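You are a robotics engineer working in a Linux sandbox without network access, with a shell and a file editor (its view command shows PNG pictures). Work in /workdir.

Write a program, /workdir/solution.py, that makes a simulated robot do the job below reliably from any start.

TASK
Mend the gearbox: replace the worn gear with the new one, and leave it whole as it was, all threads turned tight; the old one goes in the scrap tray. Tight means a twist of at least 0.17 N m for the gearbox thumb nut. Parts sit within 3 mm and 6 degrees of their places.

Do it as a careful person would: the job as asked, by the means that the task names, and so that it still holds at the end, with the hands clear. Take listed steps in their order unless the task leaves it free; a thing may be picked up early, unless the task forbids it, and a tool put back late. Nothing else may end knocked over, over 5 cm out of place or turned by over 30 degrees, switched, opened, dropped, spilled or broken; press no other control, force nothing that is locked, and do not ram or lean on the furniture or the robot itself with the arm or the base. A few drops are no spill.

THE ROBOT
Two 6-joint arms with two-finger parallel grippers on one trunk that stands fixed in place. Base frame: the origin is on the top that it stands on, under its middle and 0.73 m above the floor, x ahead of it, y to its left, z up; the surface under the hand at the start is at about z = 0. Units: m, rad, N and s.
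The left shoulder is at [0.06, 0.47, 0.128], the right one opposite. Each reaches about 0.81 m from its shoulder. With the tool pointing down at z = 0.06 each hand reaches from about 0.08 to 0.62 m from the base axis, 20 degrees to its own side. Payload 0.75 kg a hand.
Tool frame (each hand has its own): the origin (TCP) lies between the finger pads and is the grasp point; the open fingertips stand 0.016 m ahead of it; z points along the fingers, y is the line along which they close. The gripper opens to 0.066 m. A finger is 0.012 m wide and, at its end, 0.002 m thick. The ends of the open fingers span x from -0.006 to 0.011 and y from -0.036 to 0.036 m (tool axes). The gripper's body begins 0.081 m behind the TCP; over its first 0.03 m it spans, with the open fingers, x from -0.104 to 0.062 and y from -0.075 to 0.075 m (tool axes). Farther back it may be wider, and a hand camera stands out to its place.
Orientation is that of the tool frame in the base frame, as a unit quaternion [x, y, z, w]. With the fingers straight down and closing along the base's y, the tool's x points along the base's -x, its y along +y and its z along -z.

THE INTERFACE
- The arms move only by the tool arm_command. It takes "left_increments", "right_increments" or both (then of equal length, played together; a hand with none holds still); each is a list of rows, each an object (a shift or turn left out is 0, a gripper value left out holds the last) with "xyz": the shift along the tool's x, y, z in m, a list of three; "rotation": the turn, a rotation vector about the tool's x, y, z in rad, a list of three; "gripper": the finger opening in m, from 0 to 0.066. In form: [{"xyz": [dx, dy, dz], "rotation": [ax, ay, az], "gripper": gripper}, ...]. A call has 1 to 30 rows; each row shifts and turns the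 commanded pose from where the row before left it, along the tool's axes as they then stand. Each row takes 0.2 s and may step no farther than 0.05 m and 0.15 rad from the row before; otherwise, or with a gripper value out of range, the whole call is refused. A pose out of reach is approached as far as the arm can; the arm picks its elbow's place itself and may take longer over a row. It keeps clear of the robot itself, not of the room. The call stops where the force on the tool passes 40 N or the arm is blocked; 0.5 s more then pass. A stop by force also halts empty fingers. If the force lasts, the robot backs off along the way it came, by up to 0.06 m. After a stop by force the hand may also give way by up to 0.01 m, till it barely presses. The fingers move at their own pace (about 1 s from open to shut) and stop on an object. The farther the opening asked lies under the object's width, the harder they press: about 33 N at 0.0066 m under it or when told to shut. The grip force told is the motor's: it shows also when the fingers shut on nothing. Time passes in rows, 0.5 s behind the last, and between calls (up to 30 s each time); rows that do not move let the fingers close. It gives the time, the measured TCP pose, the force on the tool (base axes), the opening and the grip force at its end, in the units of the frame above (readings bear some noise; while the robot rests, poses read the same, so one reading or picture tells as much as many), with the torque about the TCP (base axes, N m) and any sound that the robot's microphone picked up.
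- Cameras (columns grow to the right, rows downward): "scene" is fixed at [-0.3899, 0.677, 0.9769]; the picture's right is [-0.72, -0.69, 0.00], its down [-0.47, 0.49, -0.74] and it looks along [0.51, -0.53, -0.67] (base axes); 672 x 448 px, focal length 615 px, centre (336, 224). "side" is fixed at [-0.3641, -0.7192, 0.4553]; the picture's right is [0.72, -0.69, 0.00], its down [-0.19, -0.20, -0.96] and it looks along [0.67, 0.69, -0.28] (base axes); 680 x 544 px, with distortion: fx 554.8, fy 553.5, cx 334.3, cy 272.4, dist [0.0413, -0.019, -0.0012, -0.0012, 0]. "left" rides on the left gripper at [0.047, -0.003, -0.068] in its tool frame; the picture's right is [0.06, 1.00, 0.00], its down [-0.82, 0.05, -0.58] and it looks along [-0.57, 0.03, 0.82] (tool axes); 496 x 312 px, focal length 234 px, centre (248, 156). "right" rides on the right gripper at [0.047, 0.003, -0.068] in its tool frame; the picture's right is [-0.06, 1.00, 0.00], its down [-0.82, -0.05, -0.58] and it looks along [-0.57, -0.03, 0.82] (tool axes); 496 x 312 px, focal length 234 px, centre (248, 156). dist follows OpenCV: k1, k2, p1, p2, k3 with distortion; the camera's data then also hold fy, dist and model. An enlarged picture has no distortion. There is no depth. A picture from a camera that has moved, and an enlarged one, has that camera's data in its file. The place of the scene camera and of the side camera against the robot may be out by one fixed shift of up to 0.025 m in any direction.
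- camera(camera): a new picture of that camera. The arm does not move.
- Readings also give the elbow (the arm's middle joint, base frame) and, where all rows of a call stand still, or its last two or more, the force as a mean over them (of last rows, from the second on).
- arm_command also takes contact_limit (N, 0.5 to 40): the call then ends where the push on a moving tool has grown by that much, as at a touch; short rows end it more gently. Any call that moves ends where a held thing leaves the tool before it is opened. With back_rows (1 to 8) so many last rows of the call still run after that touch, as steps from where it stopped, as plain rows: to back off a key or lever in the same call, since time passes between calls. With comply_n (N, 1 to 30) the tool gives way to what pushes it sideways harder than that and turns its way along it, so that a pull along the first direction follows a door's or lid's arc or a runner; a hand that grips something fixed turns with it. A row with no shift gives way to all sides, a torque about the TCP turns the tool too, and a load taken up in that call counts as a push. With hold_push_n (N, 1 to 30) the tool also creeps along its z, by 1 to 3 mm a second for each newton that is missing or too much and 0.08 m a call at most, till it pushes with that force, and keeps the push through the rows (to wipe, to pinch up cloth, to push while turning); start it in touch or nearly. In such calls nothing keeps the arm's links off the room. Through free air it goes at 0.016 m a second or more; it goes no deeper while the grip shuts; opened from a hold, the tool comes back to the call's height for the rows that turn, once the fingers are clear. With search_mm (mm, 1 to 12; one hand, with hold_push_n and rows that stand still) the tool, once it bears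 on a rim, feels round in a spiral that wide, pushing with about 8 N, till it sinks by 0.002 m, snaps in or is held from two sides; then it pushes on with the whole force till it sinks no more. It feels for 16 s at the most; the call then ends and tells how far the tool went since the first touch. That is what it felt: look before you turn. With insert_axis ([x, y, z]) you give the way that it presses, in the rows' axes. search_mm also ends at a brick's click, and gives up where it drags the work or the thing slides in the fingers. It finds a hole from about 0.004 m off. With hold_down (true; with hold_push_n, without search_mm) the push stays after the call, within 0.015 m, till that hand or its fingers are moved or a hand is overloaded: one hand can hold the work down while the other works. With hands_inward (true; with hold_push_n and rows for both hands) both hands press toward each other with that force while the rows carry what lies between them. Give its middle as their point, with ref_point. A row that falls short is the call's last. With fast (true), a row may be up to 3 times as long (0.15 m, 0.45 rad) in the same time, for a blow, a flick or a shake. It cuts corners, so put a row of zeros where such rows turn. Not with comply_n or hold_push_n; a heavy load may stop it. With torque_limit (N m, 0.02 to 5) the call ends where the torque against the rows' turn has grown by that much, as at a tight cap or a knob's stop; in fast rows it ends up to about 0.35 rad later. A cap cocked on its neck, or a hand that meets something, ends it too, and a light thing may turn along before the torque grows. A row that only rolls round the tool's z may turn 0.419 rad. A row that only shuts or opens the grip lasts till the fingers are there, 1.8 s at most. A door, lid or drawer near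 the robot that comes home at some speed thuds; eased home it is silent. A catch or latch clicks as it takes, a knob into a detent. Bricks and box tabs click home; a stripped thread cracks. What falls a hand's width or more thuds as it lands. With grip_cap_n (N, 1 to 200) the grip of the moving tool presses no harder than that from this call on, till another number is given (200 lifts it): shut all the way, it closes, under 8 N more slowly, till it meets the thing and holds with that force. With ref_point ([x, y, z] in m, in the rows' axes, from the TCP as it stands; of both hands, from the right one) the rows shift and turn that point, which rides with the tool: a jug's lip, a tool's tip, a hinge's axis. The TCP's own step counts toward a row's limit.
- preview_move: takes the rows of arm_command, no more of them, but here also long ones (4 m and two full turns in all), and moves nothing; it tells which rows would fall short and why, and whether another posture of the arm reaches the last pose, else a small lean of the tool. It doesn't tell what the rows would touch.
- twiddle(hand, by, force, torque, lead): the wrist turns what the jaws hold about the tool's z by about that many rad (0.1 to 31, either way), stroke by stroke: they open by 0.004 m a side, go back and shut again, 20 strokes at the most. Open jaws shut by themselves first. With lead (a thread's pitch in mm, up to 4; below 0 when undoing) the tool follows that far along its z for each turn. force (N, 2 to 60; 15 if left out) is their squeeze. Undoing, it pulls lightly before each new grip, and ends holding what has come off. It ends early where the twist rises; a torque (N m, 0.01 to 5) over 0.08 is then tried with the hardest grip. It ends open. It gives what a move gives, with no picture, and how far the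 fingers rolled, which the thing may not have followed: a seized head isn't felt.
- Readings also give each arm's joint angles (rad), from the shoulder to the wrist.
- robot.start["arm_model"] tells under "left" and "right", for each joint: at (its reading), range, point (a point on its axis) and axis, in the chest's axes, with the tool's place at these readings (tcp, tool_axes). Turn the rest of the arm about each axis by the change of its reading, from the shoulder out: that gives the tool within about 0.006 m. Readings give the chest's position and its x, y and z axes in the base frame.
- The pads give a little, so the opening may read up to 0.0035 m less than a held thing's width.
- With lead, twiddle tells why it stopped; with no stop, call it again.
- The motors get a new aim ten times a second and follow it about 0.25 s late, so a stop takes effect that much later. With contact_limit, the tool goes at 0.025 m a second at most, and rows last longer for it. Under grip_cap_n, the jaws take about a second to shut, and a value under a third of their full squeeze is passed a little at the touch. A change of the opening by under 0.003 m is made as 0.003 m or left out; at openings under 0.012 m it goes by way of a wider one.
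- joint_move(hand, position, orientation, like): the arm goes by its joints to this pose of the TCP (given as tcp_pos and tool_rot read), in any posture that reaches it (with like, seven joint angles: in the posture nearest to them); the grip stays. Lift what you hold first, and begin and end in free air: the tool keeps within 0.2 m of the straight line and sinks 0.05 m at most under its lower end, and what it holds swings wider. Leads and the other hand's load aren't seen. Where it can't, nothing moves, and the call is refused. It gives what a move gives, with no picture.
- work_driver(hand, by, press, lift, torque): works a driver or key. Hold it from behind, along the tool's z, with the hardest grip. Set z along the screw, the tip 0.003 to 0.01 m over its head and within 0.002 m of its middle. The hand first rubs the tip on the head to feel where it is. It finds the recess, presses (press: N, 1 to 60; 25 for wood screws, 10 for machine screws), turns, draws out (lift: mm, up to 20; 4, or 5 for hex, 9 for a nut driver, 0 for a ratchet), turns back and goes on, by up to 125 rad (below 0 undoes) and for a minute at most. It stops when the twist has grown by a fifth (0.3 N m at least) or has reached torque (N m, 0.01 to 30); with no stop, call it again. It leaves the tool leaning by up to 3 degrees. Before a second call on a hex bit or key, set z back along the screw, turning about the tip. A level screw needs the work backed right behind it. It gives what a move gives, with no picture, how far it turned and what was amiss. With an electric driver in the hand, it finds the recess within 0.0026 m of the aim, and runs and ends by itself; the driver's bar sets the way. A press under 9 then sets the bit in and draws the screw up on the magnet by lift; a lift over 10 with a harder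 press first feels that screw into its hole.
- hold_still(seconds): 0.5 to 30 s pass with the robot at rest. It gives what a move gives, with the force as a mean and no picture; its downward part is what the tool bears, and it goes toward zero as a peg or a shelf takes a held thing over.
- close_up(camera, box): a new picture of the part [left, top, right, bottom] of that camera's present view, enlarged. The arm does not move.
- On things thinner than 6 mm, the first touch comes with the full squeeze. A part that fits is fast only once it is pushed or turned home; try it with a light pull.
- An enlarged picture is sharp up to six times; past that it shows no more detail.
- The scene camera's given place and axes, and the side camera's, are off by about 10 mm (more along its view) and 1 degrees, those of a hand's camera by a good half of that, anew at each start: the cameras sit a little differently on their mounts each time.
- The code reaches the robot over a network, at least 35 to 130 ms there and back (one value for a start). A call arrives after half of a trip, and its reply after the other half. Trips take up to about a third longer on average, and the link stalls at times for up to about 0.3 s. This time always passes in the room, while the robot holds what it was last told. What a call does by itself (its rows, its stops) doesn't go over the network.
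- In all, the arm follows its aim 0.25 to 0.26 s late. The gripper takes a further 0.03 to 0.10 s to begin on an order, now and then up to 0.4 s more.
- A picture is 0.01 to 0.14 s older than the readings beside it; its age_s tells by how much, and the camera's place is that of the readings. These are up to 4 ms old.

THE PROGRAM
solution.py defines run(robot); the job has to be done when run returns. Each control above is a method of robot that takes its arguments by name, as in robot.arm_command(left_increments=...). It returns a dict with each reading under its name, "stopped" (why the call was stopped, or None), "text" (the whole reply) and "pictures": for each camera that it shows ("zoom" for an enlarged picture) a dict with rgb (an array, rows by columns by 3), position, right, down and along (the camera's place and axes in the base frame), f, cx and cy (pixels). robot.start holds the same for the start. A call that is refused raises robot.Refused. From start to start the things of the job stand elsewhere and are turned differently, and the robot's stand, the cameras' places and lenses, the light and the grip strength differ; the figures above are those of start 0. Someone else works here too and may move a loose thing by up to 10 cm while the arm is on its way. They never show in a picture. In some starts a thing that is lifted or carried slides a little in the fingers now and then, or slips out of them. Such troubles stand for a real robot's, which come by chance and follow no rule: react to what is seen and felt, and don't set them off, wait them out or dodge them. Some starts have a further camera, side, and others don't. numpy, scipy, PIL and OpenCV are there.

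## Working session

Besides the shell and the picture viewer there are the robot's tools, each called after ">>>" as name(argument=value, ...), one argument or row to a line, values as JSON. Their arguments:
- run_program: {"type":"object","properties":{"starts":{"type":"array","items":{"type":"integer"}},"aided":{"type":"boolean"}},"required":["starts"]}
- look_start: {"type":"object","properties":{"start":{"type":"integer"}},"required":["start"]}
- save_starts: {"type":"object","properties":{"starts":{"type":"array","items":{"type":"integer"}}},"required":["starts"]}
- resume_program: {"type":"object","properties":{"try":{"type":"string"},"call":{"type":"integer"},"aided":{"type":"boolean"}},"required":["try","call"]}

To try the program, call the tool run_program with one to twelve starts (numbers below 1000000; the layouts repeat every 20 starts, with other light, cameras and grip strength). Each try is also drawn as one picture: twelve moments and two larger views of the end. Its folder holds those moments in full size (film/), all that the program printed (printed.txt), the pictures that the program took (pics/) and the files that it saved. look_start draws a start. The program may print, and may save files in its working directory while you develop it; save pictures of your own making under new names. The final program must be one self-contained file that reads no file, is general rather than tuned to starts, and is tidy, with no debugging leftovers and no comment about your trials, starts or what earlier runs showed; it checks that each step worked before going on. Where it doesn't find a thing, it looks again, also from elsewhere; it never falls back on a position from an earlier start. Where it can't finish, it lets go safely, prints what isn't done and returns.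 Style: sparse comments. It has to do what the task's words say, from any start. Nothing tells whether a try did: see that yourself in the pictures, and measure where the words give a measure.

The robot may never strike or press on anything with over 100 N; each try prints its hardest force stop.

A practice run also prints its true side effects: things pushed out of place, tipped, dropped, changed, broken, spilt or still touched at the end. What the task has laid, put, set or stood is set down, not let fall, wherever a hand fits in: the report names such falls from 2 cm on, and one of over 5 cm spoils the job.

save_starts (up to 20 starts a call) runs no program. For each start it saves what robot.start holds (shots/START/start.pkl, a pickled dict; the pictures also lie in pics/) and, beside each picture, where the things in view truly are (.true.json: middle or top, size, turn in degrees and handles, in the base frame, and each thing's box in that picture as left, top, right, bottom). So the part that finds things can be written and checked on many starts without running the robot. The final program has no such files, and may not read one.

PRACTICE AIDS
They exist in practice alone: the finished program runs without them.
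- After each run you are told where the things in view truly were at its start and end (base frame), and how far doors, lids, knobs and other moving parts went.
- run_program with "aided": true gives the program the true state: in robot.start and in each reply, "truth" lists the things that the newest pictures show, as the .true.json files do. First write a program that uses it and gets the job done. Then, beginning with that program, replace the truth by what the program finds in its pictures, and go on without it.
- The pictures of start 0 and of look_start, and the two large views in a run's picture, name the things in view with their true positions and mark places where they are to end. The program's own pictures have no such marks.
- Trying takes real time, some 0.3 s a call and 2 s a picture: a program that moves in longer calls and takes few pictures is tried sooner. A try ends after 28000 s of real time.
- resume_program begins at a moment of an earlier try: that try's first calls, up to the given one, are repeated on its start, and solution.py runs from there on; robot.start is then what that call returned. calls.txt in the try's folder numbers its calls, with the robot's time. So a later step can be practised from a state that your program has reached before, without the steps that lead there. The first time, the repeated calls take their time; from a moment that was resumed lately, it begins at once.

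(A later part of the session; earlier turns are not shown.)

```bash
cd /workdir; cat dev/job.py
```

```text
from kit import *
from arm import *
from devlog import note, show, checkpoint
#<
REACH = 0.548  # from the shoulder, with the fingers straight down
CLEAR = 0.112  # a height over everything on the bench
GAP = 0.015  # how much wider than a part the fingers open
WRIST = 2.9  # how far the wrist turns to either side
TWIST = 0.17
TIP, PADS = np.array([0, 0, 0.0145]), np.array([0, 0, 0.008])
MEETING = np.array([0.22, 0, 0.27])
TURNS = np.array([0, 30, -30, 60, -60, 90, -90, 120, -120]) * DEG
NUDGES = np.array([(0, 0), (0, 0), (0, 1), (0, -1), (1, 0), (-1, 0)]) * 1.1 * MM


def room(things, points):
    """How far each set of points stays from the things."""
    return np.min([t.distance(points).min(-1) for t in things], 0)


def opening(width):
    return min(width + GAP, 0.066)


def levelled(T, height):
    """A thing that seems to lean only a little lies flat."""
    if tilt(T) > 3.5 * DEG:
        return T
    return raised(pose(apply(T, UP * height), align(T[:3, 2], UP) @ T[:3, :3]), -height)


class Job:
    def __init__(self, robot):
        self.robot = robot
        self.arms = [Arm(robot, "left"), Arm(robot, "right")]
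        self.survey, self.case_lost = Survey(self.arms), True
        self.nuts, self.bridge, self.middle, self.tray = [nut(STUD), nut(-STUD)], bridge(), middle_gear(), scrap_tray()
        self.worn, self.new = first_gear("worn gear", "brown"), first_gear("new gear", "white")
        self.new.mounted, self.new.lost, self.tray.lost = False, True, True
        self.parts = self.nuts + [self.bridge, self.middle, self.worn, self.new, self.tray]
        self.arm, self.held, self.hold = self.arms[0], None, None
        self.kept_free = {}

    # Where things are

    def where(self, part):
        if part is self.held:
            return self.arm.here() @ self.hold
        return self.seat(part, part.height) if part.mounted else part.pose

    def seat(self, part, height=0.0):
        return raised(self.survey.case @ part.seat, height)

    def gearbox(self):
        back = np.eye(4) if self.survey.case is None else inv(self.survey.case)
        shape = CASE + [OUTPUT_GEAR]
        for part in self.parts:
            if part.mounted:
                shape.append(Placed(raised(part.seat, part.height), part.solids, part is self.bridge))
            elif not part.lost:
                shape.append(Placed(back @ self.where(part), part.solids, False))
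        return shape

    def obstacles(self, *but):
        loose = [Placed(self.where(p), p.solids) for p in self.parts if p not in but and not p.lost]
        return POLE + [Placed(self.survey.case, BULK)] + loose

    def distance(self, arm, T):
        return apart(T[..., :3, 3], arm.shoulder)

    def arm_for(self, *places):
        """The arm that reaches all these places, else the one nearest to the first."""
        best = min(self.arms, key=lambda arm: max(self.distance(arm, T) for T in places))
        if all(self.distance(best, T) < REACH for T in places):
            return best
        return min(self.arms, key=lambda arm: self.distance(arm, places[0]))

    def heading(self, arm):
        """Along the gearbox, away from the arm's shoulder."""
        along = self.survey.case[:3, 1] * np.sign(self.survey.case[:3, 1] @ (self.survey.case[:3, 3] - arm.shoulder))
        return np.arctan2(along[1], along[0])

    def hand_on(self, arm, part, T, turn_by=0.0):
        if part.round:
            return pose(apply(T, UP * part.grip), align(UP, T[:3, 2]) @ downward(self.heading(arm) + turn_by))
        along = T[:3, :3] @ self.survey.case[:3, :3].T @ downward(self.heading(arm))
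        return pose(apply(T, UP * part.grip), along) @ pose((0.018, 0, 0))

    def ease(self, part, hand, width):
        """The room that the hand has at a part, or its slack in reach if that is less; enough counts as no more."""
        in_tray = not self.tray.lost and apart(hand[:3, 3], self.tray.pose[:3, 3]) < 0.035
        things = self.obstacles(part, self.tray) if in_tray else self.obstacles(part)
        slack = self.arm.slack(hand @ pose((0, 0, -0.045)))
        return min(room(things, apply(hand, hand_points(opening(width)))), slack, 6 * MM)

    def grasp(self, part):
        """The hand's pose and the width that it closes on. The hand turns, shifts or leans for room and reach."""
        T = self.where(part)
        if part.mounted:
            return self.hand_on(self.arm, part, T), part.width
        if part.round:
            hands = [(self.hand_on(self.arm, part, T, a), part.width) for a in TURNS]
        else:
            shifts = [pose((x, y, 0)) for x in (0, -0.02, -0.04) for y in (0, 0.004, -0.004)]
            hands = [(self.hand_on(self.arm, part, T) @ shift, part.width) for shift in shifts]
        if part is self.middle and tilt(T) > 10 * DEG:
            across = downward(np.arctan2(-T[1, 2], -T[0, 2])) @ turn([0, min(65 * DEG - tilt(T), 0), 0])
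            hands.append((pose(apply(T, UP * part.top / 2), across) @ pose(-PADS), 2 * part.radius))
        angles, flattest = ((0, -12, 12, -24, 24), 140 * DEG) if part.round else ((0, -12, -24), 130 * DEG)
        leans = [pose(TIP, turn([0, a * DEG, 0])) @ pose(-TIP - UP * abs(a) * 0.1 * MM) for a in angles]
        grasps = [(hand @ lean, width) for lean in leans for hand, width in hands if tilt(hand @ lean) > flattest]
        for hand, width in sorted(grasps, key=lambda grasp: -round(self.ease(part, *grasp) / MM)):
            if abs(self.arm.roll_for(hand)) < WRIST:
                return hand, width
        part.lost = True
        raise Trouble("the %s lies too awkwardly" % part.name)

    def carrying(self, T, heading=None):
        """The hand's pose that brings the held part to T."""
        if self.held.round:
            R = downward(self.heading(self.arm) if heading is None else heading) @ self.hold[:3, :3]
            T = pose(T[:3, 3], align(R[:, 2], T[:3, 2]) @ R)
        return T @ inv(self.hold)

    def free_spot(self, part, arms, stretch=0.0):
        """A place on the board, or else on the table beside it, with room for the part and these arms' fingers.

        Where two arms share no such place, the one that is to take the part may stretch for it.
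        """
        rim = strokes(level(part.rim, 0.008), level(np.roll(part.rim, -1, 0), 0.008), 0.01)[:, :3]
        grid = scatter(UP * BOARD, 0.33, 0.01)[:, :3, 3]
        foot = (grid[:, None] + rim)[..., :2]
        on_board = ((foot > BOARD_SPAN[0] + 0.005) & (foot < BOARD_SPAN[1] - 0.005)).all((1, 2))
        beside = (foot < BOARD_SPAN[0] - 0.02).all(1).any(1) & (foot < BOARD_SPAN[1]).all((1, 2))
        grid[beside, 2] = 0
        grid = grid[on_board | beside]
        T = pose(R=self.survey.case[:3, :3])
        places = apply(self.survey.case, grid)
        things = self.obstacles(part) + [Placed(K, p.solids) for p, K in self.kept_free.items() if p is not part]
        spare = np.minimum(room(things, apply(T, rim) + places[:, None]) - 0.018, places[:, 0] - 0.11)
        for arm in arms:
            hand = self.hand_on(arm, part, T)
            away = apart(hand[:3, 3] + places, arm.shoulder)
            fingers = apply(hand, hand_points(opening(part.width), 0.012))
            spare = np.minimum(spare, room(things, fingers + places[:, None]) - 0.008)
            reach = REACH - 0.008 + stretch * (arm is not self.arm)
            spare = np.minimum(spare, 3 * np.minimum(reach - away, away - 0.25))
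        if part is self.held and not part.round:
            spare = np.minimum(spare, 3 * self.arm.slack(self.carrying(raised(T, 0.02)), places))
        if spare.max() < -0.004:
            if len(arms) > 1 and stretch < 0.05:
                return self.free_spot(part, arms, stretch + 0.02)
            raise Trouble("there is no room for the %s" % part.name)
        merit = np.clip(spare, 0, 0.012) + 10 * np.minimum(spare, 0) + 0.7 * grid[:, 2]
        return pose(places[np.argmax(merit - 0.03 * apart(places, self.where(part)[:3, 3]))], T[:3, :3])

    # Looking

    def look(self, needed=True):
        """Sees the gearbox, which corrects its place and the hand's."""
        arm = self.arm
        view = arm.picture()
        prior, cov = self.survey.expect(arm)
        fit = locate(view, self.gearbox(), prior, 2 * cov + spread(.5, .5, .5, .2, .2, .2), arm.cover())
        show(self, "look", view, fit, prior)
        if fit.share > 0.35 and fit.hits > 15:
            self.survey.learn(arm, fit.X, 4 * fit.cov)
        elif needed and fit.count > 45:
            self.case_lost = True
            raise Trouble("the gearbox is not where it was")
        return view

    def cover(self, part):
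        """Tells which points of the camera's frame the fingers, the gearbox or the other parts hide."""
        back, fingers = inv(self.arm.eye()), self.arm.cover()
        if part is self.held or part.mounted:
            return fingers
        others = [p for p in self.parts if p not in (part, self.tray) and not p.lost]
        things = [Placed(back @ self.survey.case, CASE, False)]
        things += [Placed(back @ self.where(p), p.solids, False) for p in others]
        return lambda P: np.any([fingers(P)] + [t.hides(P, np.zeros(3), 0) for t in things], 0)

    def see(self, part, guess, cov, view=None, enough=0.22):
        """The part's pose near a guess, or None if it isn't there."""
        arm = self.arm
        X = inv(arm.eye()) @ guess
        middle = apply(X, UP * part.top / 2)
        zoom = (1500 + 50 * part.teeth) * middle[2] / arm.lens.f if part.teeth else 1
        if zoom > 1.4:
            view = arm.close_up(middle, zoom)
        elif view is None:
            view = arm.picture()
        twists, cover = (0,), self.cover(part)
        if part.teeth:
            twists = np.arange(-1, 2) / 3 * 2 * np.pi / part.teeth
            cov = cov + spread(0, 0, 0, 0, 0, 150 / part.teeth)
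        fit = locate(view, part.exact, X, cov, cover, part.rough, twists)
        if part is self.bridge and (part.lost or fit.share < 0.7):
            a_hole_off = [locate(view, part.exact, X @ pose((0, y, 0)), cov, cover) for y in (-SHAFT, SHAFT)]
            fit = max([fit] + a_hole_off, key=lambda f: f.hits)
        colour = colouring(view, fit.X[None], part.colours[:1])[0] / part.colours[0][2]
        show(self, "see", view, fit, X, part, colour)
        good = fit.share > enough and fit.hits > 10 and colour > 0.2 and facing(fit.X) > 0.35
        if good and part is self.bridge and part.lost:
            holes = refine(view, HOLES, cover, fit.X, fit.X, fit.cov / 100)
            note("HOLES", round(holes.hits), holes.count)
            good = holes.share > 0.4 and holes.hits > 15
        return arm.eye() @ fit.X if good else None

    def measure(self, view=None):
        """Sees how the held part sits in the fingers."""
        if self.arm.width < self.held.width / 2:
            raise Trouble("the %s left the fingers" % self.held.name)
        for cov in (spread(1.5, .4, 1.5, .7, 3, .7), spread(4, .5, 4, 1.5, 10, 3)):
            T = self.see(self.held, self.where(self.held), moved(cov, pose(-PADS) @ self.hold), view)
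            if T is not None:
                self.hold = inv(self.arm.here()) @ T
                return
        note("UNMEASURED", self.held.name)

    def lookouts(self, hints, middle):
        """Leads a hand from one point of view to the next: over the hints, then over the bench, from a middle out."""
        top = [np.array([x, y, 0]) for x in (0.2, 0.38) for y in (-0.36, -0.18, 0, 0.18, 0.36)]
        top += [np.array([0.08, y, 0]) for y in (-0.16, 0.16)]
        top.sort(key=lambda p: apart(p, middle))
        for turn_by in (0, 1.1, -1.1):
            for target in hints + top:
                arm = self.arm if self.held else min(self.arms, key=lambda a: apart(target, a.shoulder))
                outward = (target - arm.shoulder)[:2]
                heading = np.arctan2(outward[1], outward[0]) + turn_by
                place = outward - 0.11 * np.array([np.cos(heading), np.sin(heading)])
                place *= np.clip(np.linalg.norm(place), 0.22, 0.52) / np.linalg.norm(place)
                place = np.clip(place + arm.shoulder[:2], (0.17, -0.45), (0.45, 0.45))
                if place[0] - target[0] > 0.05:
                    heading = np.arctan2(*(target[:2] - place)[::-1])
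                self.use(arm)
                self.travel(arm.within_reach(pose(np.r_[place, 0.18], downward(heading))), None if self.held else 0.066)
                if arm.sureness < 0.8 and not self.held:
                    arm.see_fingers()
                yield arm.picture() if self.case_lost else self.look(needed=False)

    def overview(self):
        return View(self.robot.camera(camera="scene")["pictures"]["scene"])

    def find_gearbox(self):
        scene = self.overview()
        T, share = spot_gearbox(scene, scene.told, self.gearbox())
        note("scene gearbox", None if T is None else T[:2, 3], share)
        for view in self.lookouts([T[:3, 3]] if share > 0.3 else [], (0.3, 0)):
            T, share = spot_gearbox(view, self.arm.eye(), self.gearbox(), self.arm.cover())
            note("hand gearbox", None if T is None else T[:2, 3], share)
            if share > 0.4:
                self.survey.restart(T)
                self.case_lost = False
                self.look()
                return
        raise LookupError("the gearbox is nowhere to be seen")

    def doubt_of(self, part, T, eye, lean):
        """The covariance of a pose that was guessed from one picture."""
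        ray = np.r_[apply(inv(T), eye[:3, 3]), 0, 0, 0] * 0.03
        cov = spread(2, 2, 2, lean, lean, 0.1) if part.round else spread(6, 6, 2, lean / 3, lean / 3, 6)
        return moved(cov, pose(-UP * part.top / 2)) + np.outer(ray, ray)

    def candidates(self, part, view, eye, cover=None):
        """Likely poses of a part: level ones on the bench, and for a fallen part any on the gearbox too."""
        pitch, yaws = (2.5 * MM, (0,)) if part.round else (7 * MM, np.arange(-90, 90, 9) * DEG)
        places = scatter(np.array([0.03, 0, BOARD]), 0.4, pitch, yaws)
        beside = CASE[0].distance(places[:, :3, 3])
        above = [pose(UP * (z - BOARD)) @ places[beside < 0.012] for z in (CASE_TOP, 0.056, 0.07, 0.083) if part.fallen]
        above += [motor_rests()] * (part is self.bridge and part.fallen)
        places = self.survey.case @ np.vstack([places[(places[:, 0, 3] < 0.19) & (beside > 0.008)]] + above)
        at = places[:, :3, 3]
        nearest = np.minimum(*(apart(at, arm.shoulder) for arm in self.arms))
        in_reach = (at[:, 0] > 0.04) & (nearest > 0.13) & (nearest < 0.62)
        places = places[in_reach & (apart(at, eye[:3, 3]) < 1.3 * eye[2, 3])]
        for twin in self.parts:
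            if twin is not part and twin.name == part.name and not twin.lost:
                ray = self.where(twin)[:3, 3] - eye[:3, 3]
                aside = np.linalg.norm(np.cross(places[:, :3, 3] - eye[:3, 3], ray), axis=1) / np.linalg.norm(ray)
                places = places[aside > 0.017]
< truncated lines 282-518 >
...        return
            self.hand_over(part)
        raise Trouble("the %s does not come the right way up" % part.name)

    def pick_up_for(self, part, goal):
        """Gets the part into a hand that reaches the goal, by way of the board if need be."""
        for _ in range(4):
            self.pick_up(part, goal)
            if self.distance(self.arm, goal) < REACH or self.arm is self.arm_for(goal):
                return
            self.lay(self.free_spot(part, self.arms))
            self.use(self.arm_for(goal))
            self.fetch(part)
        raise Trouble("no hand reaches the place of the %s" % part.name)

    # Fitting

    def check_hold(self, limit):
        """Lays down a part that sits too far off its usual grasp, to take it anew."""
        arm, part = self.arm, self.held
        slid = miss(inv(self.hand_on(arm, part, self.seat(part))) @ self.seat(part), self.hold)
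        lean = np.arccos(np.clip(-self.hold[2, 2], -1, 1))
        note("HOLD", part.name, np.round(slid[:3] * 1e3, 1), round(lean / DEG, 1))
        if np.linalg.norm(slid[:2]) > limit or abs(slid[2]) > 4 * MM or lean > 8 * DEG:
            self.lay(self.free_spot(part, [arm]))
            raise Trouble("the %s sat askew in the fingers" % part.name)

    def line_up(self, wrist=None):
        """Holds the part right over its shaft or stud; returns the hand's pose as a function of the part's height.

        After misses, the aim goes a little to each side in turn.
        """
        arm, part, heading = self.arm, self.held, None
        nudge = NUDGES[part.tries % len(NUDGES)]

        def at(height):
            return self.carrying(self.seat(part, height) @ pose((*nudge, 0)), heading)

        self.check_hold(8 * MM)
        self.travel(at(part.rise + 0.02))
        self.measure(self.look())
        self.check_hold((4 if wrist is None else 1.6) * MM)
        part.tries += 1
        if wrist is not None:
            arm.roll_to(wrist)
            heading = arm.heading()
        arm.move(at(part.rise + 0.005), pace=0.008)
        for _ in range(2):
            self.measure(self.look())
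            off = miss(self.where(part), at(part.rise + 0.005) @ self.hold)
            arm.settle(at(part.rise + 0.005), self.hold[:3, 3], height=2 * MM, lean=(0.8 if part.round else 0.3) * DEG)
            if np.linalg.norm(off[:2]) < 2.5 * MM:
                break
        return at

    def height_of(self, part):
        return self.where(part)[2, 3] - self.seat(part)[2, 3]

    def fit(self, part):
        """Slides a gear or the bridge down to its seat."""
        for _ in NUDGES:
            self.pick_up_for(part, self.seat(part))
            arm, at = self.arm, self.line_up()
            arm.move(at(part.rise - 0.007), pace=0.003, free=False)
            note("ENTER", part.name, round(self.height_of(part) * 1e3, 1), arm.force)
            if self.height_of(part) < part.rise - 0.003:
                arm.move(at(-0.0025), pace=0.006, free=False)
                self.survey.stir(0.7 * MM, 0.4 * DEG)
                self.measure(self.look())
                off = gap(self.seat(part), self.where(part))
                note("SEAT", part.name, np.round(off[:3] * 1e3, 1), round(tilt(self.where(part)) / DEG, 1), arm.force)
                if np.linalg.norm(off[:2]) < 2.5 * MM and off[2] < 2 * MM and tilt(self.where(part)) < 2.5 * DEG:
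                    self.let_go()
                    part.mounted = True
                    arm.move(raised(arm.here(), 0.03), pace=0.015)
                    return
            arm.move(raised(arm.here(), part.rise + 0.012 - self.height_of(part)), pace=0.008, free=False)
            self.survey.stir(1 * MM, 0.5 * DEG)
        raise Trouble("the %s does not go on" % part.name)

    # The thumb nuts

    def nut_height(self, nut, guess, doubt=1.5):
        T = self.see(nut, self.seat(nut, guess), spread(.4, .4, doubt, .3, .3, .1), self.look())
        return None if T is None else T[2, 3] - self.seat(nut)[2, 3]

    def embrace(self, nut, wrist, check):
        """Brings the open fingers round a nut on its stud, with the wrist wound up."""
        arm, width = self.arm, nut.width + 0.01

        def over(by):
            return pose(apply(self.where(nut), UP * (nut.grip + by)), downward(arm.heading()))

        if np.linalg.norm(miss(arm.here(), over(0))[:3]) < 0.008:
            arm.roll_to(wrist, width)
        else:
            self.travel(raised(self.hand_on(arm, nut, self.where(nut)), 0.026), width)
            self.look()
            for angle in (wrist,) if arm.rolled else (-0.4 * wrist, wrist):
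                arm.roll_to(angle)
                self.look()
            arm.rolled = check = True
            arm.settle(over(0.024), side=1.2 * MM, height=3 * MM, lean=1 * DEG)
            arm.move(over(0), pace=0.008)
        if check:
            seen = self.nut_height(nut, nut.height)
            note("NUT", round(nut.height * 1e3, 2), "seen", seen and round(seen * 1e3, 2))
            if seen is None:
                raise Trouble("the thumb nut can't be seen")
            if abs(seen - nut.height) > 1.5 * MM:
                nut.height = float(np.clip(seen, 0, THREAD))
        arm.settle(over(0), PADS, side=0.6 * MM, height=1.8 * MM, lean=0.7 * DEG)

    def stroke(self, nut, wrist, **options):
        arm, before = self.arm, self.arm.q[5]
        whole = arm.roll_to(wrist, 0, **options)
        self.survey.stir(0.7 * MM, 0.3 * DEG)
        note("STROKE", arm.clock, whole, arm.width, round(arm.q[5], 3), arm.reply[arm.side + "_moment"])
        if abs(arm.width - nut.width + 0.001) > 0.004:
            raise Trouble("the fingers lost the thumb nut")
        nut.height = float(np.clip(nut.height + (arm.q[5] - before) / (2 * np.pi) * PITCH, 0, THREAD + 0.5 * MM))
        return whole

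    def comes_off(self, nut):
        """Pulls lightly, and sees whether the nut comes along."""
        arm, before = self.arm, self.arm.here()
        arm.move(raised(before, 0.004), free=False)
        lifted = arm.here()[2, 3] - before[2, 3]
        seen = self.nut_height(nut, min(nut.height, THREAD) + lifted / 2, 2.5)
        note("PULL", round(lifted * 1e3, 1), "height", round(nut.height * 1e3, 2), "seen", seen and round(seen * 1e3, 2), arm.force)
        if seen is not None and seen > THREAD + 1.5 * MM:
            nut.height = seen
            return True
        arm.move(before, free=False)
        return False

    def unscrew(self, nut):
        self.use(self.arm_for(self.where(nut)))
        for count in range(12):
            self.embrace(nut, -WRIST, count % 2 == 0)
            self.stroke(nut, WRIST)
            if nut.height > THREAD - 0.3 * MM and self.comes_off(nut):
                self.take_up(nut)
                return
        raise Trouble("the thumb nut does not come off")

    def start_thread(self, nut):
        for _ in NUDGES:
            self.pick_up_for(nut, self.seat(nut))
            arm, at = self.arm, self.line_up(WRIST)
            arm.move(at(THREAD - 0.003), pace=0.004, free=False)
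            note("ENTER", nut.name, round(self.height_of(nut) * 1e3, 1), arm.force)
            if apart(self.where(nut)[:3, 3], at(0) @ self.hold[:, 3]) > 2.2 * MM:
                arm.move(raised(arm.here(), 0.012), pace=0.008, free=False)
                continue
            nut.mounted, nut.height, self.held = True, THREAD, None
            self.stroke(nut, -WRIST)
            if not self.comes_off(nut):
                return
            self.take_up(nut)
        raise Trouble("the thumb nut does not take")

    def inch(self):
        """Turns the wrist clockwise by a small step and tells the twist that it takes."""
        arm = self.arm
        arm.play(arm.roll_rows(-0.05) + [{}])
        note("TIGHT", round(arm.q[5], 3), arm.reply[arm.side + "_moment"][2], arm.width)
        return arm.reply[arm.side + "_moment"][2]

    def tighten(self, nut):
        """Turns until the twist, less the wrist's own friction, is well over what is asked. Regrips after a slip."""
        arm = self.arm
        for margin in (1.8, 1.6, 1.3):
            self.embrace(nut, 1.2, True)
            friction = np.mean([self.inch() for _ in range(5)][1:])
            arm.grip(0)
            self.survey.stir(1 * MM, 1.5 * DEG)
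            width, twists = arm.width, [self.inch() - friction for _ in range(2)]
            while arm.width > width - 0.8 * MM:
                twists.append(self.inch() - friction)
                twist = np.mean(twists[-3:])
                if twist > margin * TWIST:
                    note("TIGHTENED", "friction %.2f twist %.2f" % (friction, twist), len(twists), margin, width, arm.width)
                    return True
                if len(twists) > 7 and twist < np.mean(twists[-8:-5]) + 0.02:
                    break
            note("REGRIP", np.round(twists, 2), width, arm.width)
            if max(twists) < TWIST:
                break
        return False

    def screw_on(self, nut):
        if nut.lost:
            self.hunt(nut)
        if nut.mounted:
            self.use(self.arm_for(self.where(nut)))
        else:
            self.start_thread(nut)
        for count in range(12):
            self.embrace(nut, WRIST, count % 2 == 0)
            near = nut.height < 1.5 * MM
            whole = self.stroke(nut, -WRIST, pace=0.2 if near else 0.41, torque_limit=0.06 if near else 0.12)
            if count in (2, 6) and nut.height > THREAD - 1.8 * MM and self.comes_off(nut):
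                self.take_up(nut)
                break
            if not whole and nut.height < 1.5 * MM and self.tighten(nut):
                self.arm.grip(nut.width + 0.01)
                nut.height = 0.0
                seen = self.nut_height(nut, 0)
                note("NUT home", seen)
                if seen is not None and seen < 1.5 * MM:
                    self.arm.move(raised(self.arm.here(), 0.03), pace=0.015)
                    return
        raise Trouble("the thumb nut does not get tight")

    # The job

    def survey_bench(self):
        for part in (self.tray, self.new):
            if part.lost:
                self.hunt(part)
        for part, goal in ((self.new, self.seat(self.new)), (self.worn, self.tray.pose)):
            if self.distance(self.arm_for(self.where(part), goal), goal) > REACH - 0.005:
                self.kept_free[part] = self.free_spot(part, self.arms)
                break
        for part in (self.bridge, self.middle):
            self.kept_free[part] = self.free_spot(part, [self.arm_for(self.seat(part))])

    def set_aside(self, part):
        if part.lost:
            self.hunt(part)
        if part.mounted and part in self.nuts:
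            self.unscrew(part)
        elif part.mounted or part.fallen or self.held is part:
            self.pick_up(part)
        if self.held is part:
            self.lay(self.free_spot(part, [self.arm]))

    def tray_floor(self):
        return pose(self.tray.pose[:3, 3] * [1, 1, 0] + UP * (BOARD + 0.004))

    def scrap(self, part):
        for _ in range(3):
            if self.tray.lost:
                self.hunt(self.tray)
            self.pick_up_for(part, self.tray.pose)
            self.travel(self.carrying(raised(self.tray_floor(), 0.11)))
            self.measure(self.look())
            self.observe(self.tray, 5)
            self.lay(self.tray_floor())
            self.arm.move(raised(self.arm.here(), 0.06), width=0.066)
            self.observe(self.tray, 5)
            off = gap(self.tray.pose, part.pose)
            note("SCRAP", np.round(off[:3] * 1e3, 1))
            if abs(off[0]) < 0.031 and abs(off[1]) < 0.019 and tilt(part.pose) < 10 * DEG:
                return
        raise Trouble("the %s is not in the tray" % part.name)

    def recover(self):
        """Gets the hand back to where a step can begin again."""
        arm, part = self.arm, self.held
        if part is not None:
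            arm.grip(0)
            if arm.width < part.width / 2:
                part.pose, part.lost, part.fallen, self.held = self.where(part), True, True, None
        if self.held is None:
            arm.grip(opening(max(arm.width, 0.02)))
        rise = CLEAR + 0.03 - arm.here()[2, 3]
        if rise > 0:
            arm.move(arm.within_reach(raised(arm.here(), rise)), pace=0.012, free=False)

    def steps(self):
        yield "find the tray and the new gear", self.survey_bench, ()
        for part in self.nuts + [self.bridge, self.middle]:
            yield "take off the " + part.name, self.set_aside, (part,)
        yield "lay the worn gear in the scrap tray", self.scrap, (self.worn,)
        for part in (self.new, self.middle, self.bridge):
            yield "fit the " + part.name, self.fit, (part,)
        for part in self.nuts:
            yield "screw the thumb nut on tight", self.screw_on, (part,)

    def attempt(self, action, arguments):
        bumps = 0
        for count in range(9):
            try:
                if count:
                    self.recover()
                for arm in self.arms:
                    if not arm.sureness:
                        arm.see_fingers()
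                if self.case_lost:
                    self.find_gearbox()
                return action(*arguments)
            except Trouble as trouble:
                print("Trying again:", trouble)
                note("TROUBLE", self.arm.clock, trouble)
                bumps += "force" in str(trouble)
                if bumps == 3:
                    raise LookupError("the hand keeps meeting something")
        raise LookupError("it went wrong too often")

    def withdraw(self):
        """Sets down what is held and takes both hands away."""
        for _ in range(3):
            try:
                if self.held is not None:
                    self.recover()
                if self.held is not None:
                    if self.arm.width > 0.04:
                        self.hold = pose(PADS + UP * self.held.radius, downward(0))
                    self.lay(self.free_spot(self.held, [self.arm]))
                if self.arm.width < 0.03:
                    self.arm.grip(0.04)
                for arm in sorted(self.arms, key=lambda a: a is not self.arm):
                    if not arm.parked:
                        self.park(arm)
                return
            except Trouble:
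                pass

    def work(self):
        steps = list(self.steps())
        for done, (name, action, arguments) in enumerate(steps):
            checkpoint(self, done, name)
            try:
                self.attempt(action, arguments)
            except Exception as reason:
                note("CRASH", __import__("traceback").format_exc())
                print("Giving up at '%s': %s." % (name, reason))
                print("Not done: %s." % "; ".join(each[0] for each in steps[done:]))
                return
        print("The gearbox is mended.")


def run(robot):
    job = Job(robot)
    job.work()
    job.withdraw()
```

```bash
cd /workdir; sed -n 278,522p dev/job.py
```

```text
            if twin is not part and twin.name == part.name and not twin.lost:
                ray = self.where(twin)[:3, 3] - eye[:3, 3]
                aside = np.linalg.norm(np.cross(places[:, :3, 3] - eye[:3, 3], ray), axis=1) / np.linalg.norm(ray)
                places = places[aside > 0.017]
        looks = part.colours, part.solids, 0.7 if part.round else 2
        found = sweep(view, eye, places, *looks, cover, 3)
        note("candidates", part.name, [(np.round(T[:3, 3], 3).tolist(), round(float(s), 2)) for T, s in found])
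        found = [T for T, score in found if score > max(0.75, 0.8 * found[0][1])]
        if part.fallen and cover is not None:
            lean, shift = (30, spread(6, 6, 6, 0, 0, 0)) if part is self.middle else (15, 0)
            found += [polish(view, eye, T, self.doubt_of(part, T, eye, lean) + shift, *looks) for T in found]
        return found

    def fell_back(self, part):
        """Sees whether a part that slipped out now sits on its shaft or stud."""
        self.use(self.arm_for(self.seat(part)))
        self.travel(raised(self.hand_on(self.arm, part, self.seat(part)), part.rise + 0.035), opening(part.width))
        view = self.look(needed=False)
        for height in np.arange(0, part.rise + 0.003, 0.005):
            T = self.see(part, self.seat(part, height), spread(.7, .7, 2.5, 2, 2, .5), view, 0.4)
            if T is not None and apart(T[:3, 3], self.seat(part)[:3, 3]) < 3 * MM and tilt(T) < 5 * DEG:
                part.mounted, part.lost, part.fallen = True, False, False
                part.height = max(gap(self.seat(part), T)[2], 0.0)
                return True
        return False

    def hunt(self, part):
        """Finds a part that isn't where it was, or hasn't been seen yet."""
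        if part.fallen and self.fell_back(part):
            return
        scene = self.overview()
        hints = self.candidates(part, scene, scene.told)
        if part.pose is not None:
            hints = [T for T in hints if apart(T[:3, 3], part.pose[:3, 3]) < 0.15][:1] + [part.pose] + hints
        middle = self.survey.case if part.pose is None else part.pose
        for view in self.lookouts([T[:3, 3] for T in hints], middle[:3, 3]):
            eye = self.arm.eye()
            for T in self.candidates(part, view, eye, self.arm.cover()):
                T = self.see(part, T, self.doubt_of(part, T, eye, 10), view, 0.4)
                if T is not None and apply(T, UP * part.top / 2)[2] > -0.005:
                    part.pose, part.lost = levelled(T, part.top), False
                    return
            if part is self.bridge and part.fallen and self.tip_over(view):
                raise Trouble("the bridge stood on its edge")
        raise LookupError("the %s is nowhere to be seen" % part.name)

    def tip_over(self, view):
        """Lays the bridge flat with a stroke of the shut fingers, if the picture shows it standing on its edge."""
        edge, eye = bridge_on_edge(), self.arm.eye()
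        found = [self.see(edge, T, self.doubt_of(edge, T, eye, 4), view, 0.55)
                 for T in self.candidates(edge, view, eye, self.arm.cover())[:1]]
        if not found or found[0] is None or apart(found[0][:3, 3], self.bridge.pose[:3, 3]) > 0.15:
            return False
        T = found[0]
        self.use(self.arm_for(T))
        self.travel(self.arm.within_reach(raised(self.hand_on(self.arm, edge, T), 0.045)), 0.066)
        T = self.see(edge, T, spread(3, 5, 3, 1, 1, 1.5), enough=0.5)
        if T is None:
            return False
        T = pose(np.r_[T[:2, 3], BOARD]) @ spin(np.arctan2(T[1, 0], T[0, 0]))
        things, hand = self.obstacles(), self.hand_on(self.arm, edge, T)

        def ease(across):
            way = np.sign(across)
            landing = room(things, apply(T, patch(-way * 0.004, -way * 0.032, -0.1, 0.1, 0.008, 3, 20)))
            fingers = room(things, apply(shifted(hand, across * T[:3, 0]), hand_points(0)))
            return min(landing, fingers - 2 * MM, 2 * MM) + 0.1 * abs(across) + 0.01 * landing

        across = max(np.array([14, -14, 9, -9, 3, -3]) * MM, key=ease)
        note("TIP OVER", np.round(T[:3, 3], 3), across, ease(across))
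        if ease(across) < -3 * MM:
            return False
        self.swipe(*(shifted(hand, by * T[:3, 0]) for by in (across, -np.sign(across) * 0.014)))
        self.bridge.pose = T
        return True

    def observe(self, part, doubt):
        """Sees a part again where it should be."""
        if part.mounted:
            self.look()
            return
        lean = 5 if part.fallen else 1.5
        T = self.see(part, part.pose, spread(doubt, doubt, doubt, lean, lean, 0.1 if part.round else 2), enough=0.3)
        if T is None:
            part.lost = True
            raise Trouble("the %s is not where it was" % part.name)
        part.pose = levelled(T, part.top)

    # Moving

    def travel(self, goal, width=None):
        """Goes to a pose, over the top of everything."""
        arm, here = self.arm, self.arm.here()
        height = CLEAR + (0.015 if self.held is None else max(0.015, self.hold[2, 3]))
        height += 0.025 * any(p.fallen for p in self.parts)
        way = [goal]
        if apart(here[:3, 3], goal[:3, 3]) > 0.012:
            low = [T for T in (here, goal) if T[2, 3] < height - 0.003]
            way = [arm.within_reach(raised(T, height - T[2, 3])) for T in low] + way
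        roll = arm.roll_for(goal)
        if abs(roll - arm.aim[5]) > 1.5:
            if here[2, 3] < height - 0.003 and len(way) > 1:
                arm.move(way.pop(0))
            arm.roll_to(roll)
        arm.move(*way, width=width)

    def park(self, arm):
        self.arm, side = arm, np.sign(arm.shoulder[1])
        self.travel(pose(arm.shoulder * [1, 1, 0] + [0.29, -0.07 * side, 0.22], downward(-0.8 * side)))
        arm.parked = True

    def use(self, arm):
        for other in self.arms:
            if other is not arm and not other.parked:
                self.park(other)
        self.arm = arm

    def swipe(self, start, end):
        """Leads the tips of the shut fingers along a line."""
        self.arm.move(raised(start, 0.02), width=0)
        self.arm.settle(raised(start, 0.015), TIP, side=1 * MM, height=1.5 * MM, lean=1.5 * DEG)
        self.arm.move(start, end, raised(end, 0.03), pace=0.005, free=False)

    def make_room(self, part, hand):
        """Slides the bridge away under the fingertips, where it lies too close beside the gearbox for a finger."""
        T, case = part.pose, Placed(self.survey.case, [CASE[0], OUTPUT_GEAR])
        things = [case] + [Placed(self.where(p), p.solids) for p in self.parts if p.mounted]
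        amidst = case.distance(T[:3, 3] * [1, 1, 0] + UP * 0.025) < -0.008
        if amidst or room(things, apply(hand, hand_points(opening(part.width)))) > 0.5 * MM:
            return
        away = T[:3, 0] * [1, 1, 0] * np.sign(T[:3, 0] @ (T[:3, 3] - self.survey.case[:3, 3]))
        press = self.hand_on(self.arm, part, T) @ pose((-0.022, 0, -0.003))
        note("DRAG", np.round(apply(inv(self.survey.case), T[:3, 3]) * 1e3))
        self.swipe(shifted(press, 0.003 * away), shifted(press, 0.028 * away))
        part.lost = True
        raise Trouble("the bridge lay too close to the gearbox")

    def fetch(self, part):
        hand, width = self.grasp(part)
        self.travel(hand @ pose((0, 0, -0.045)), opening(width))
        self.observe(part, 4)
        hand, span = self.grasp(part)
        if part is self.bridge and part.fallen:
            self.make_room(part, hand)
        if span != width:
            self.arm.grip(opening(span))
        self.close_on(part, hand, span)
        self.take_up(part)

    def close_on(self, part, hand, width):
        arm, hand = self.arm, inv(self.where(part)) @ hand
        above = self.where(part) @ hand @ pose((0, 0, -0.024))
        if np.linalg.norm(miss(arm.here(), above)[:2]) > 0.005:
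            arm.move(above, pace=0.015)
        arm.move(self.where(part) @ hand @ pose((0, 0, -0.006)), pace=0.012)
        before = self.where(part)
        self.observe(part, 1.5)
        goal = shifted(before @ hand, miss(before, self.where(part))[:3]) if part.round else self.where(part) @ hand
        arm.settle(goal, PADS, side=0.7 * MM, height=1.1 * MM, lean=1.2 * DEG)
        arm.grip(0)
        note("GRIP", part.name, arm.clock, arm.width, np.round(gap(goal, arm.here()) * 1e3, 1))
        if abs(arm.width - width + 0.001) > 0.004:
            part.lost = not part.mounted
            raise Trouble("the fingers missed the %s" % part.name)

    def take_up(self, part):
        arm, rise = self.arm, part.rise + 0.006 - part.height if part.mounted else 0.012
        self.hold, self.held = inv(arm.here()) @ self.where(part), part
        self.hold[1, 3] = 0
        part.mounted, part.fallen, part.height = False, False, 0.0
        arm.move(raised(arm.here(), rise), pace=0.008, free=False)
        self.survey.stir(0.5 * MM, 0.3 * DEG)

    def let_go(self):
        part, self.held.pose = self.held, self.where(self.held)
        self.arm.grip(opening(max(part.width, self.arm.width)))
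        self.held = None

    def lay(self, T):
        """Sets the held part down at T and sees that it lies there."""
        arm, part = self.arm, self.held
        heading = max(self.heading(arm) + TURNS, key=lambda a: self.ease(part, self.carrying(T, a), part.width))
        self.travel(self.carrying(raised(T, 0.02), heading))
        self.measure()
        arm.move(self.carrying(raised(T, -0.003), heading), pace=0.008, free=False)
        self.measure()
        short = apply(self.where(part), level(part.rim, 0))[:, 2].max() - T[2, 3]
        note("LAY", part.name, arm.clock, np.round(T[:3, 3], 3), "short", round(short * 1e3, 1), arm.force)
        if short > 0.006:
            self.kept_free[Part("something", part.solids, [])] = T
            raise Trouble("something is in the way of the %s" % part.name)
        self.let_go()
        self.kept_free.pop(part, None)
        arm.move(raised(arm.here(), 0.035), pace=0.02)
        self.observe(part, 2)

    def hand_over(self, part):
        """Passes the held gear to the other hand, which takes it by its far side."""
        giver = self.arm
        taker = self.arms[giver is self.arms[0]]
        side = np.sign(giver.shoulder[1])
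        ready = {giver: pose(MEETING + [0, 0.15 * side, 0], downward(-side * np.pi / 2))}
        ready[taker] = shifted(ready[giver], np.array([0, -0.3 * side, 0]))
        far = self.hold @ pose(UP * part.top, np.diag([1.0, -1, -1]))
        pitch = np.pi / 2 - max(np.arctan2(-far[0, 2], far[2, 2]), 0) / 2
        self.travel(ready[giver])
        giver.move(pose(MEETING, turn([-side * pitch, 0, 0]) @ ready[giver][:3, :3]))
        self.arm, self.held, part.pose, part.fallen = taker, None, giver.here() @ far, True
        keeper, other = giver, taker

        def hand():
            return pose(apply(part.pose, UP * part.grip), align(UP, part.pose[:3, 2]) @ ready[taker][:3, :3])

        try:
            self.travel(ready[taker], opening(part.width))
            taker.move(hand() @ pose((0, 0, -0.085)))
            doubt = spread(16, 16, 8, 3, 3, .1)
            part.pose = polish(taker.picture(), taker.eye(), part.pose, doubt, part.colours, part.solids, 0.7)
            self.observe(part, 5)
            taker.move(hand() @ pose((0, 0, -0.04)))
            self.observe(part, 3)
            self.close_on(part, hand(), part.width)
            keeper, other, self.hold = taker, giver, inv(taker.here()) @ part.pose
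        finally:
            self.held, part.lost, part.fallen = part, False, False
            other.grip(opening(other.width))
            other.move(other.here() @ pose((0, 0, -0.07)), pace=0.015, free=False)
            other.move(ready[other])
            self.use(keeper)
            keeper.move(ready[keeper])

    def pick_up(self, part, *goals):
        """Gets the part into a hand. A gear caught by its rim or pinion, both wider than its hub, is turned over."""
        if self.held is None:
            if part.lost:
                self.hunt(part)
            self.use(self.arm_for(self.where(part), *goals))
            self.fetch(part)
        for _ in range(3):
            if part is not self.middle or self.arm.width < part.width:
                return
            self.hand_over(part)
        raise Trouble("the %s does not come the right way up" % part.name)

    def pick_up_for(self, part, goal):
```

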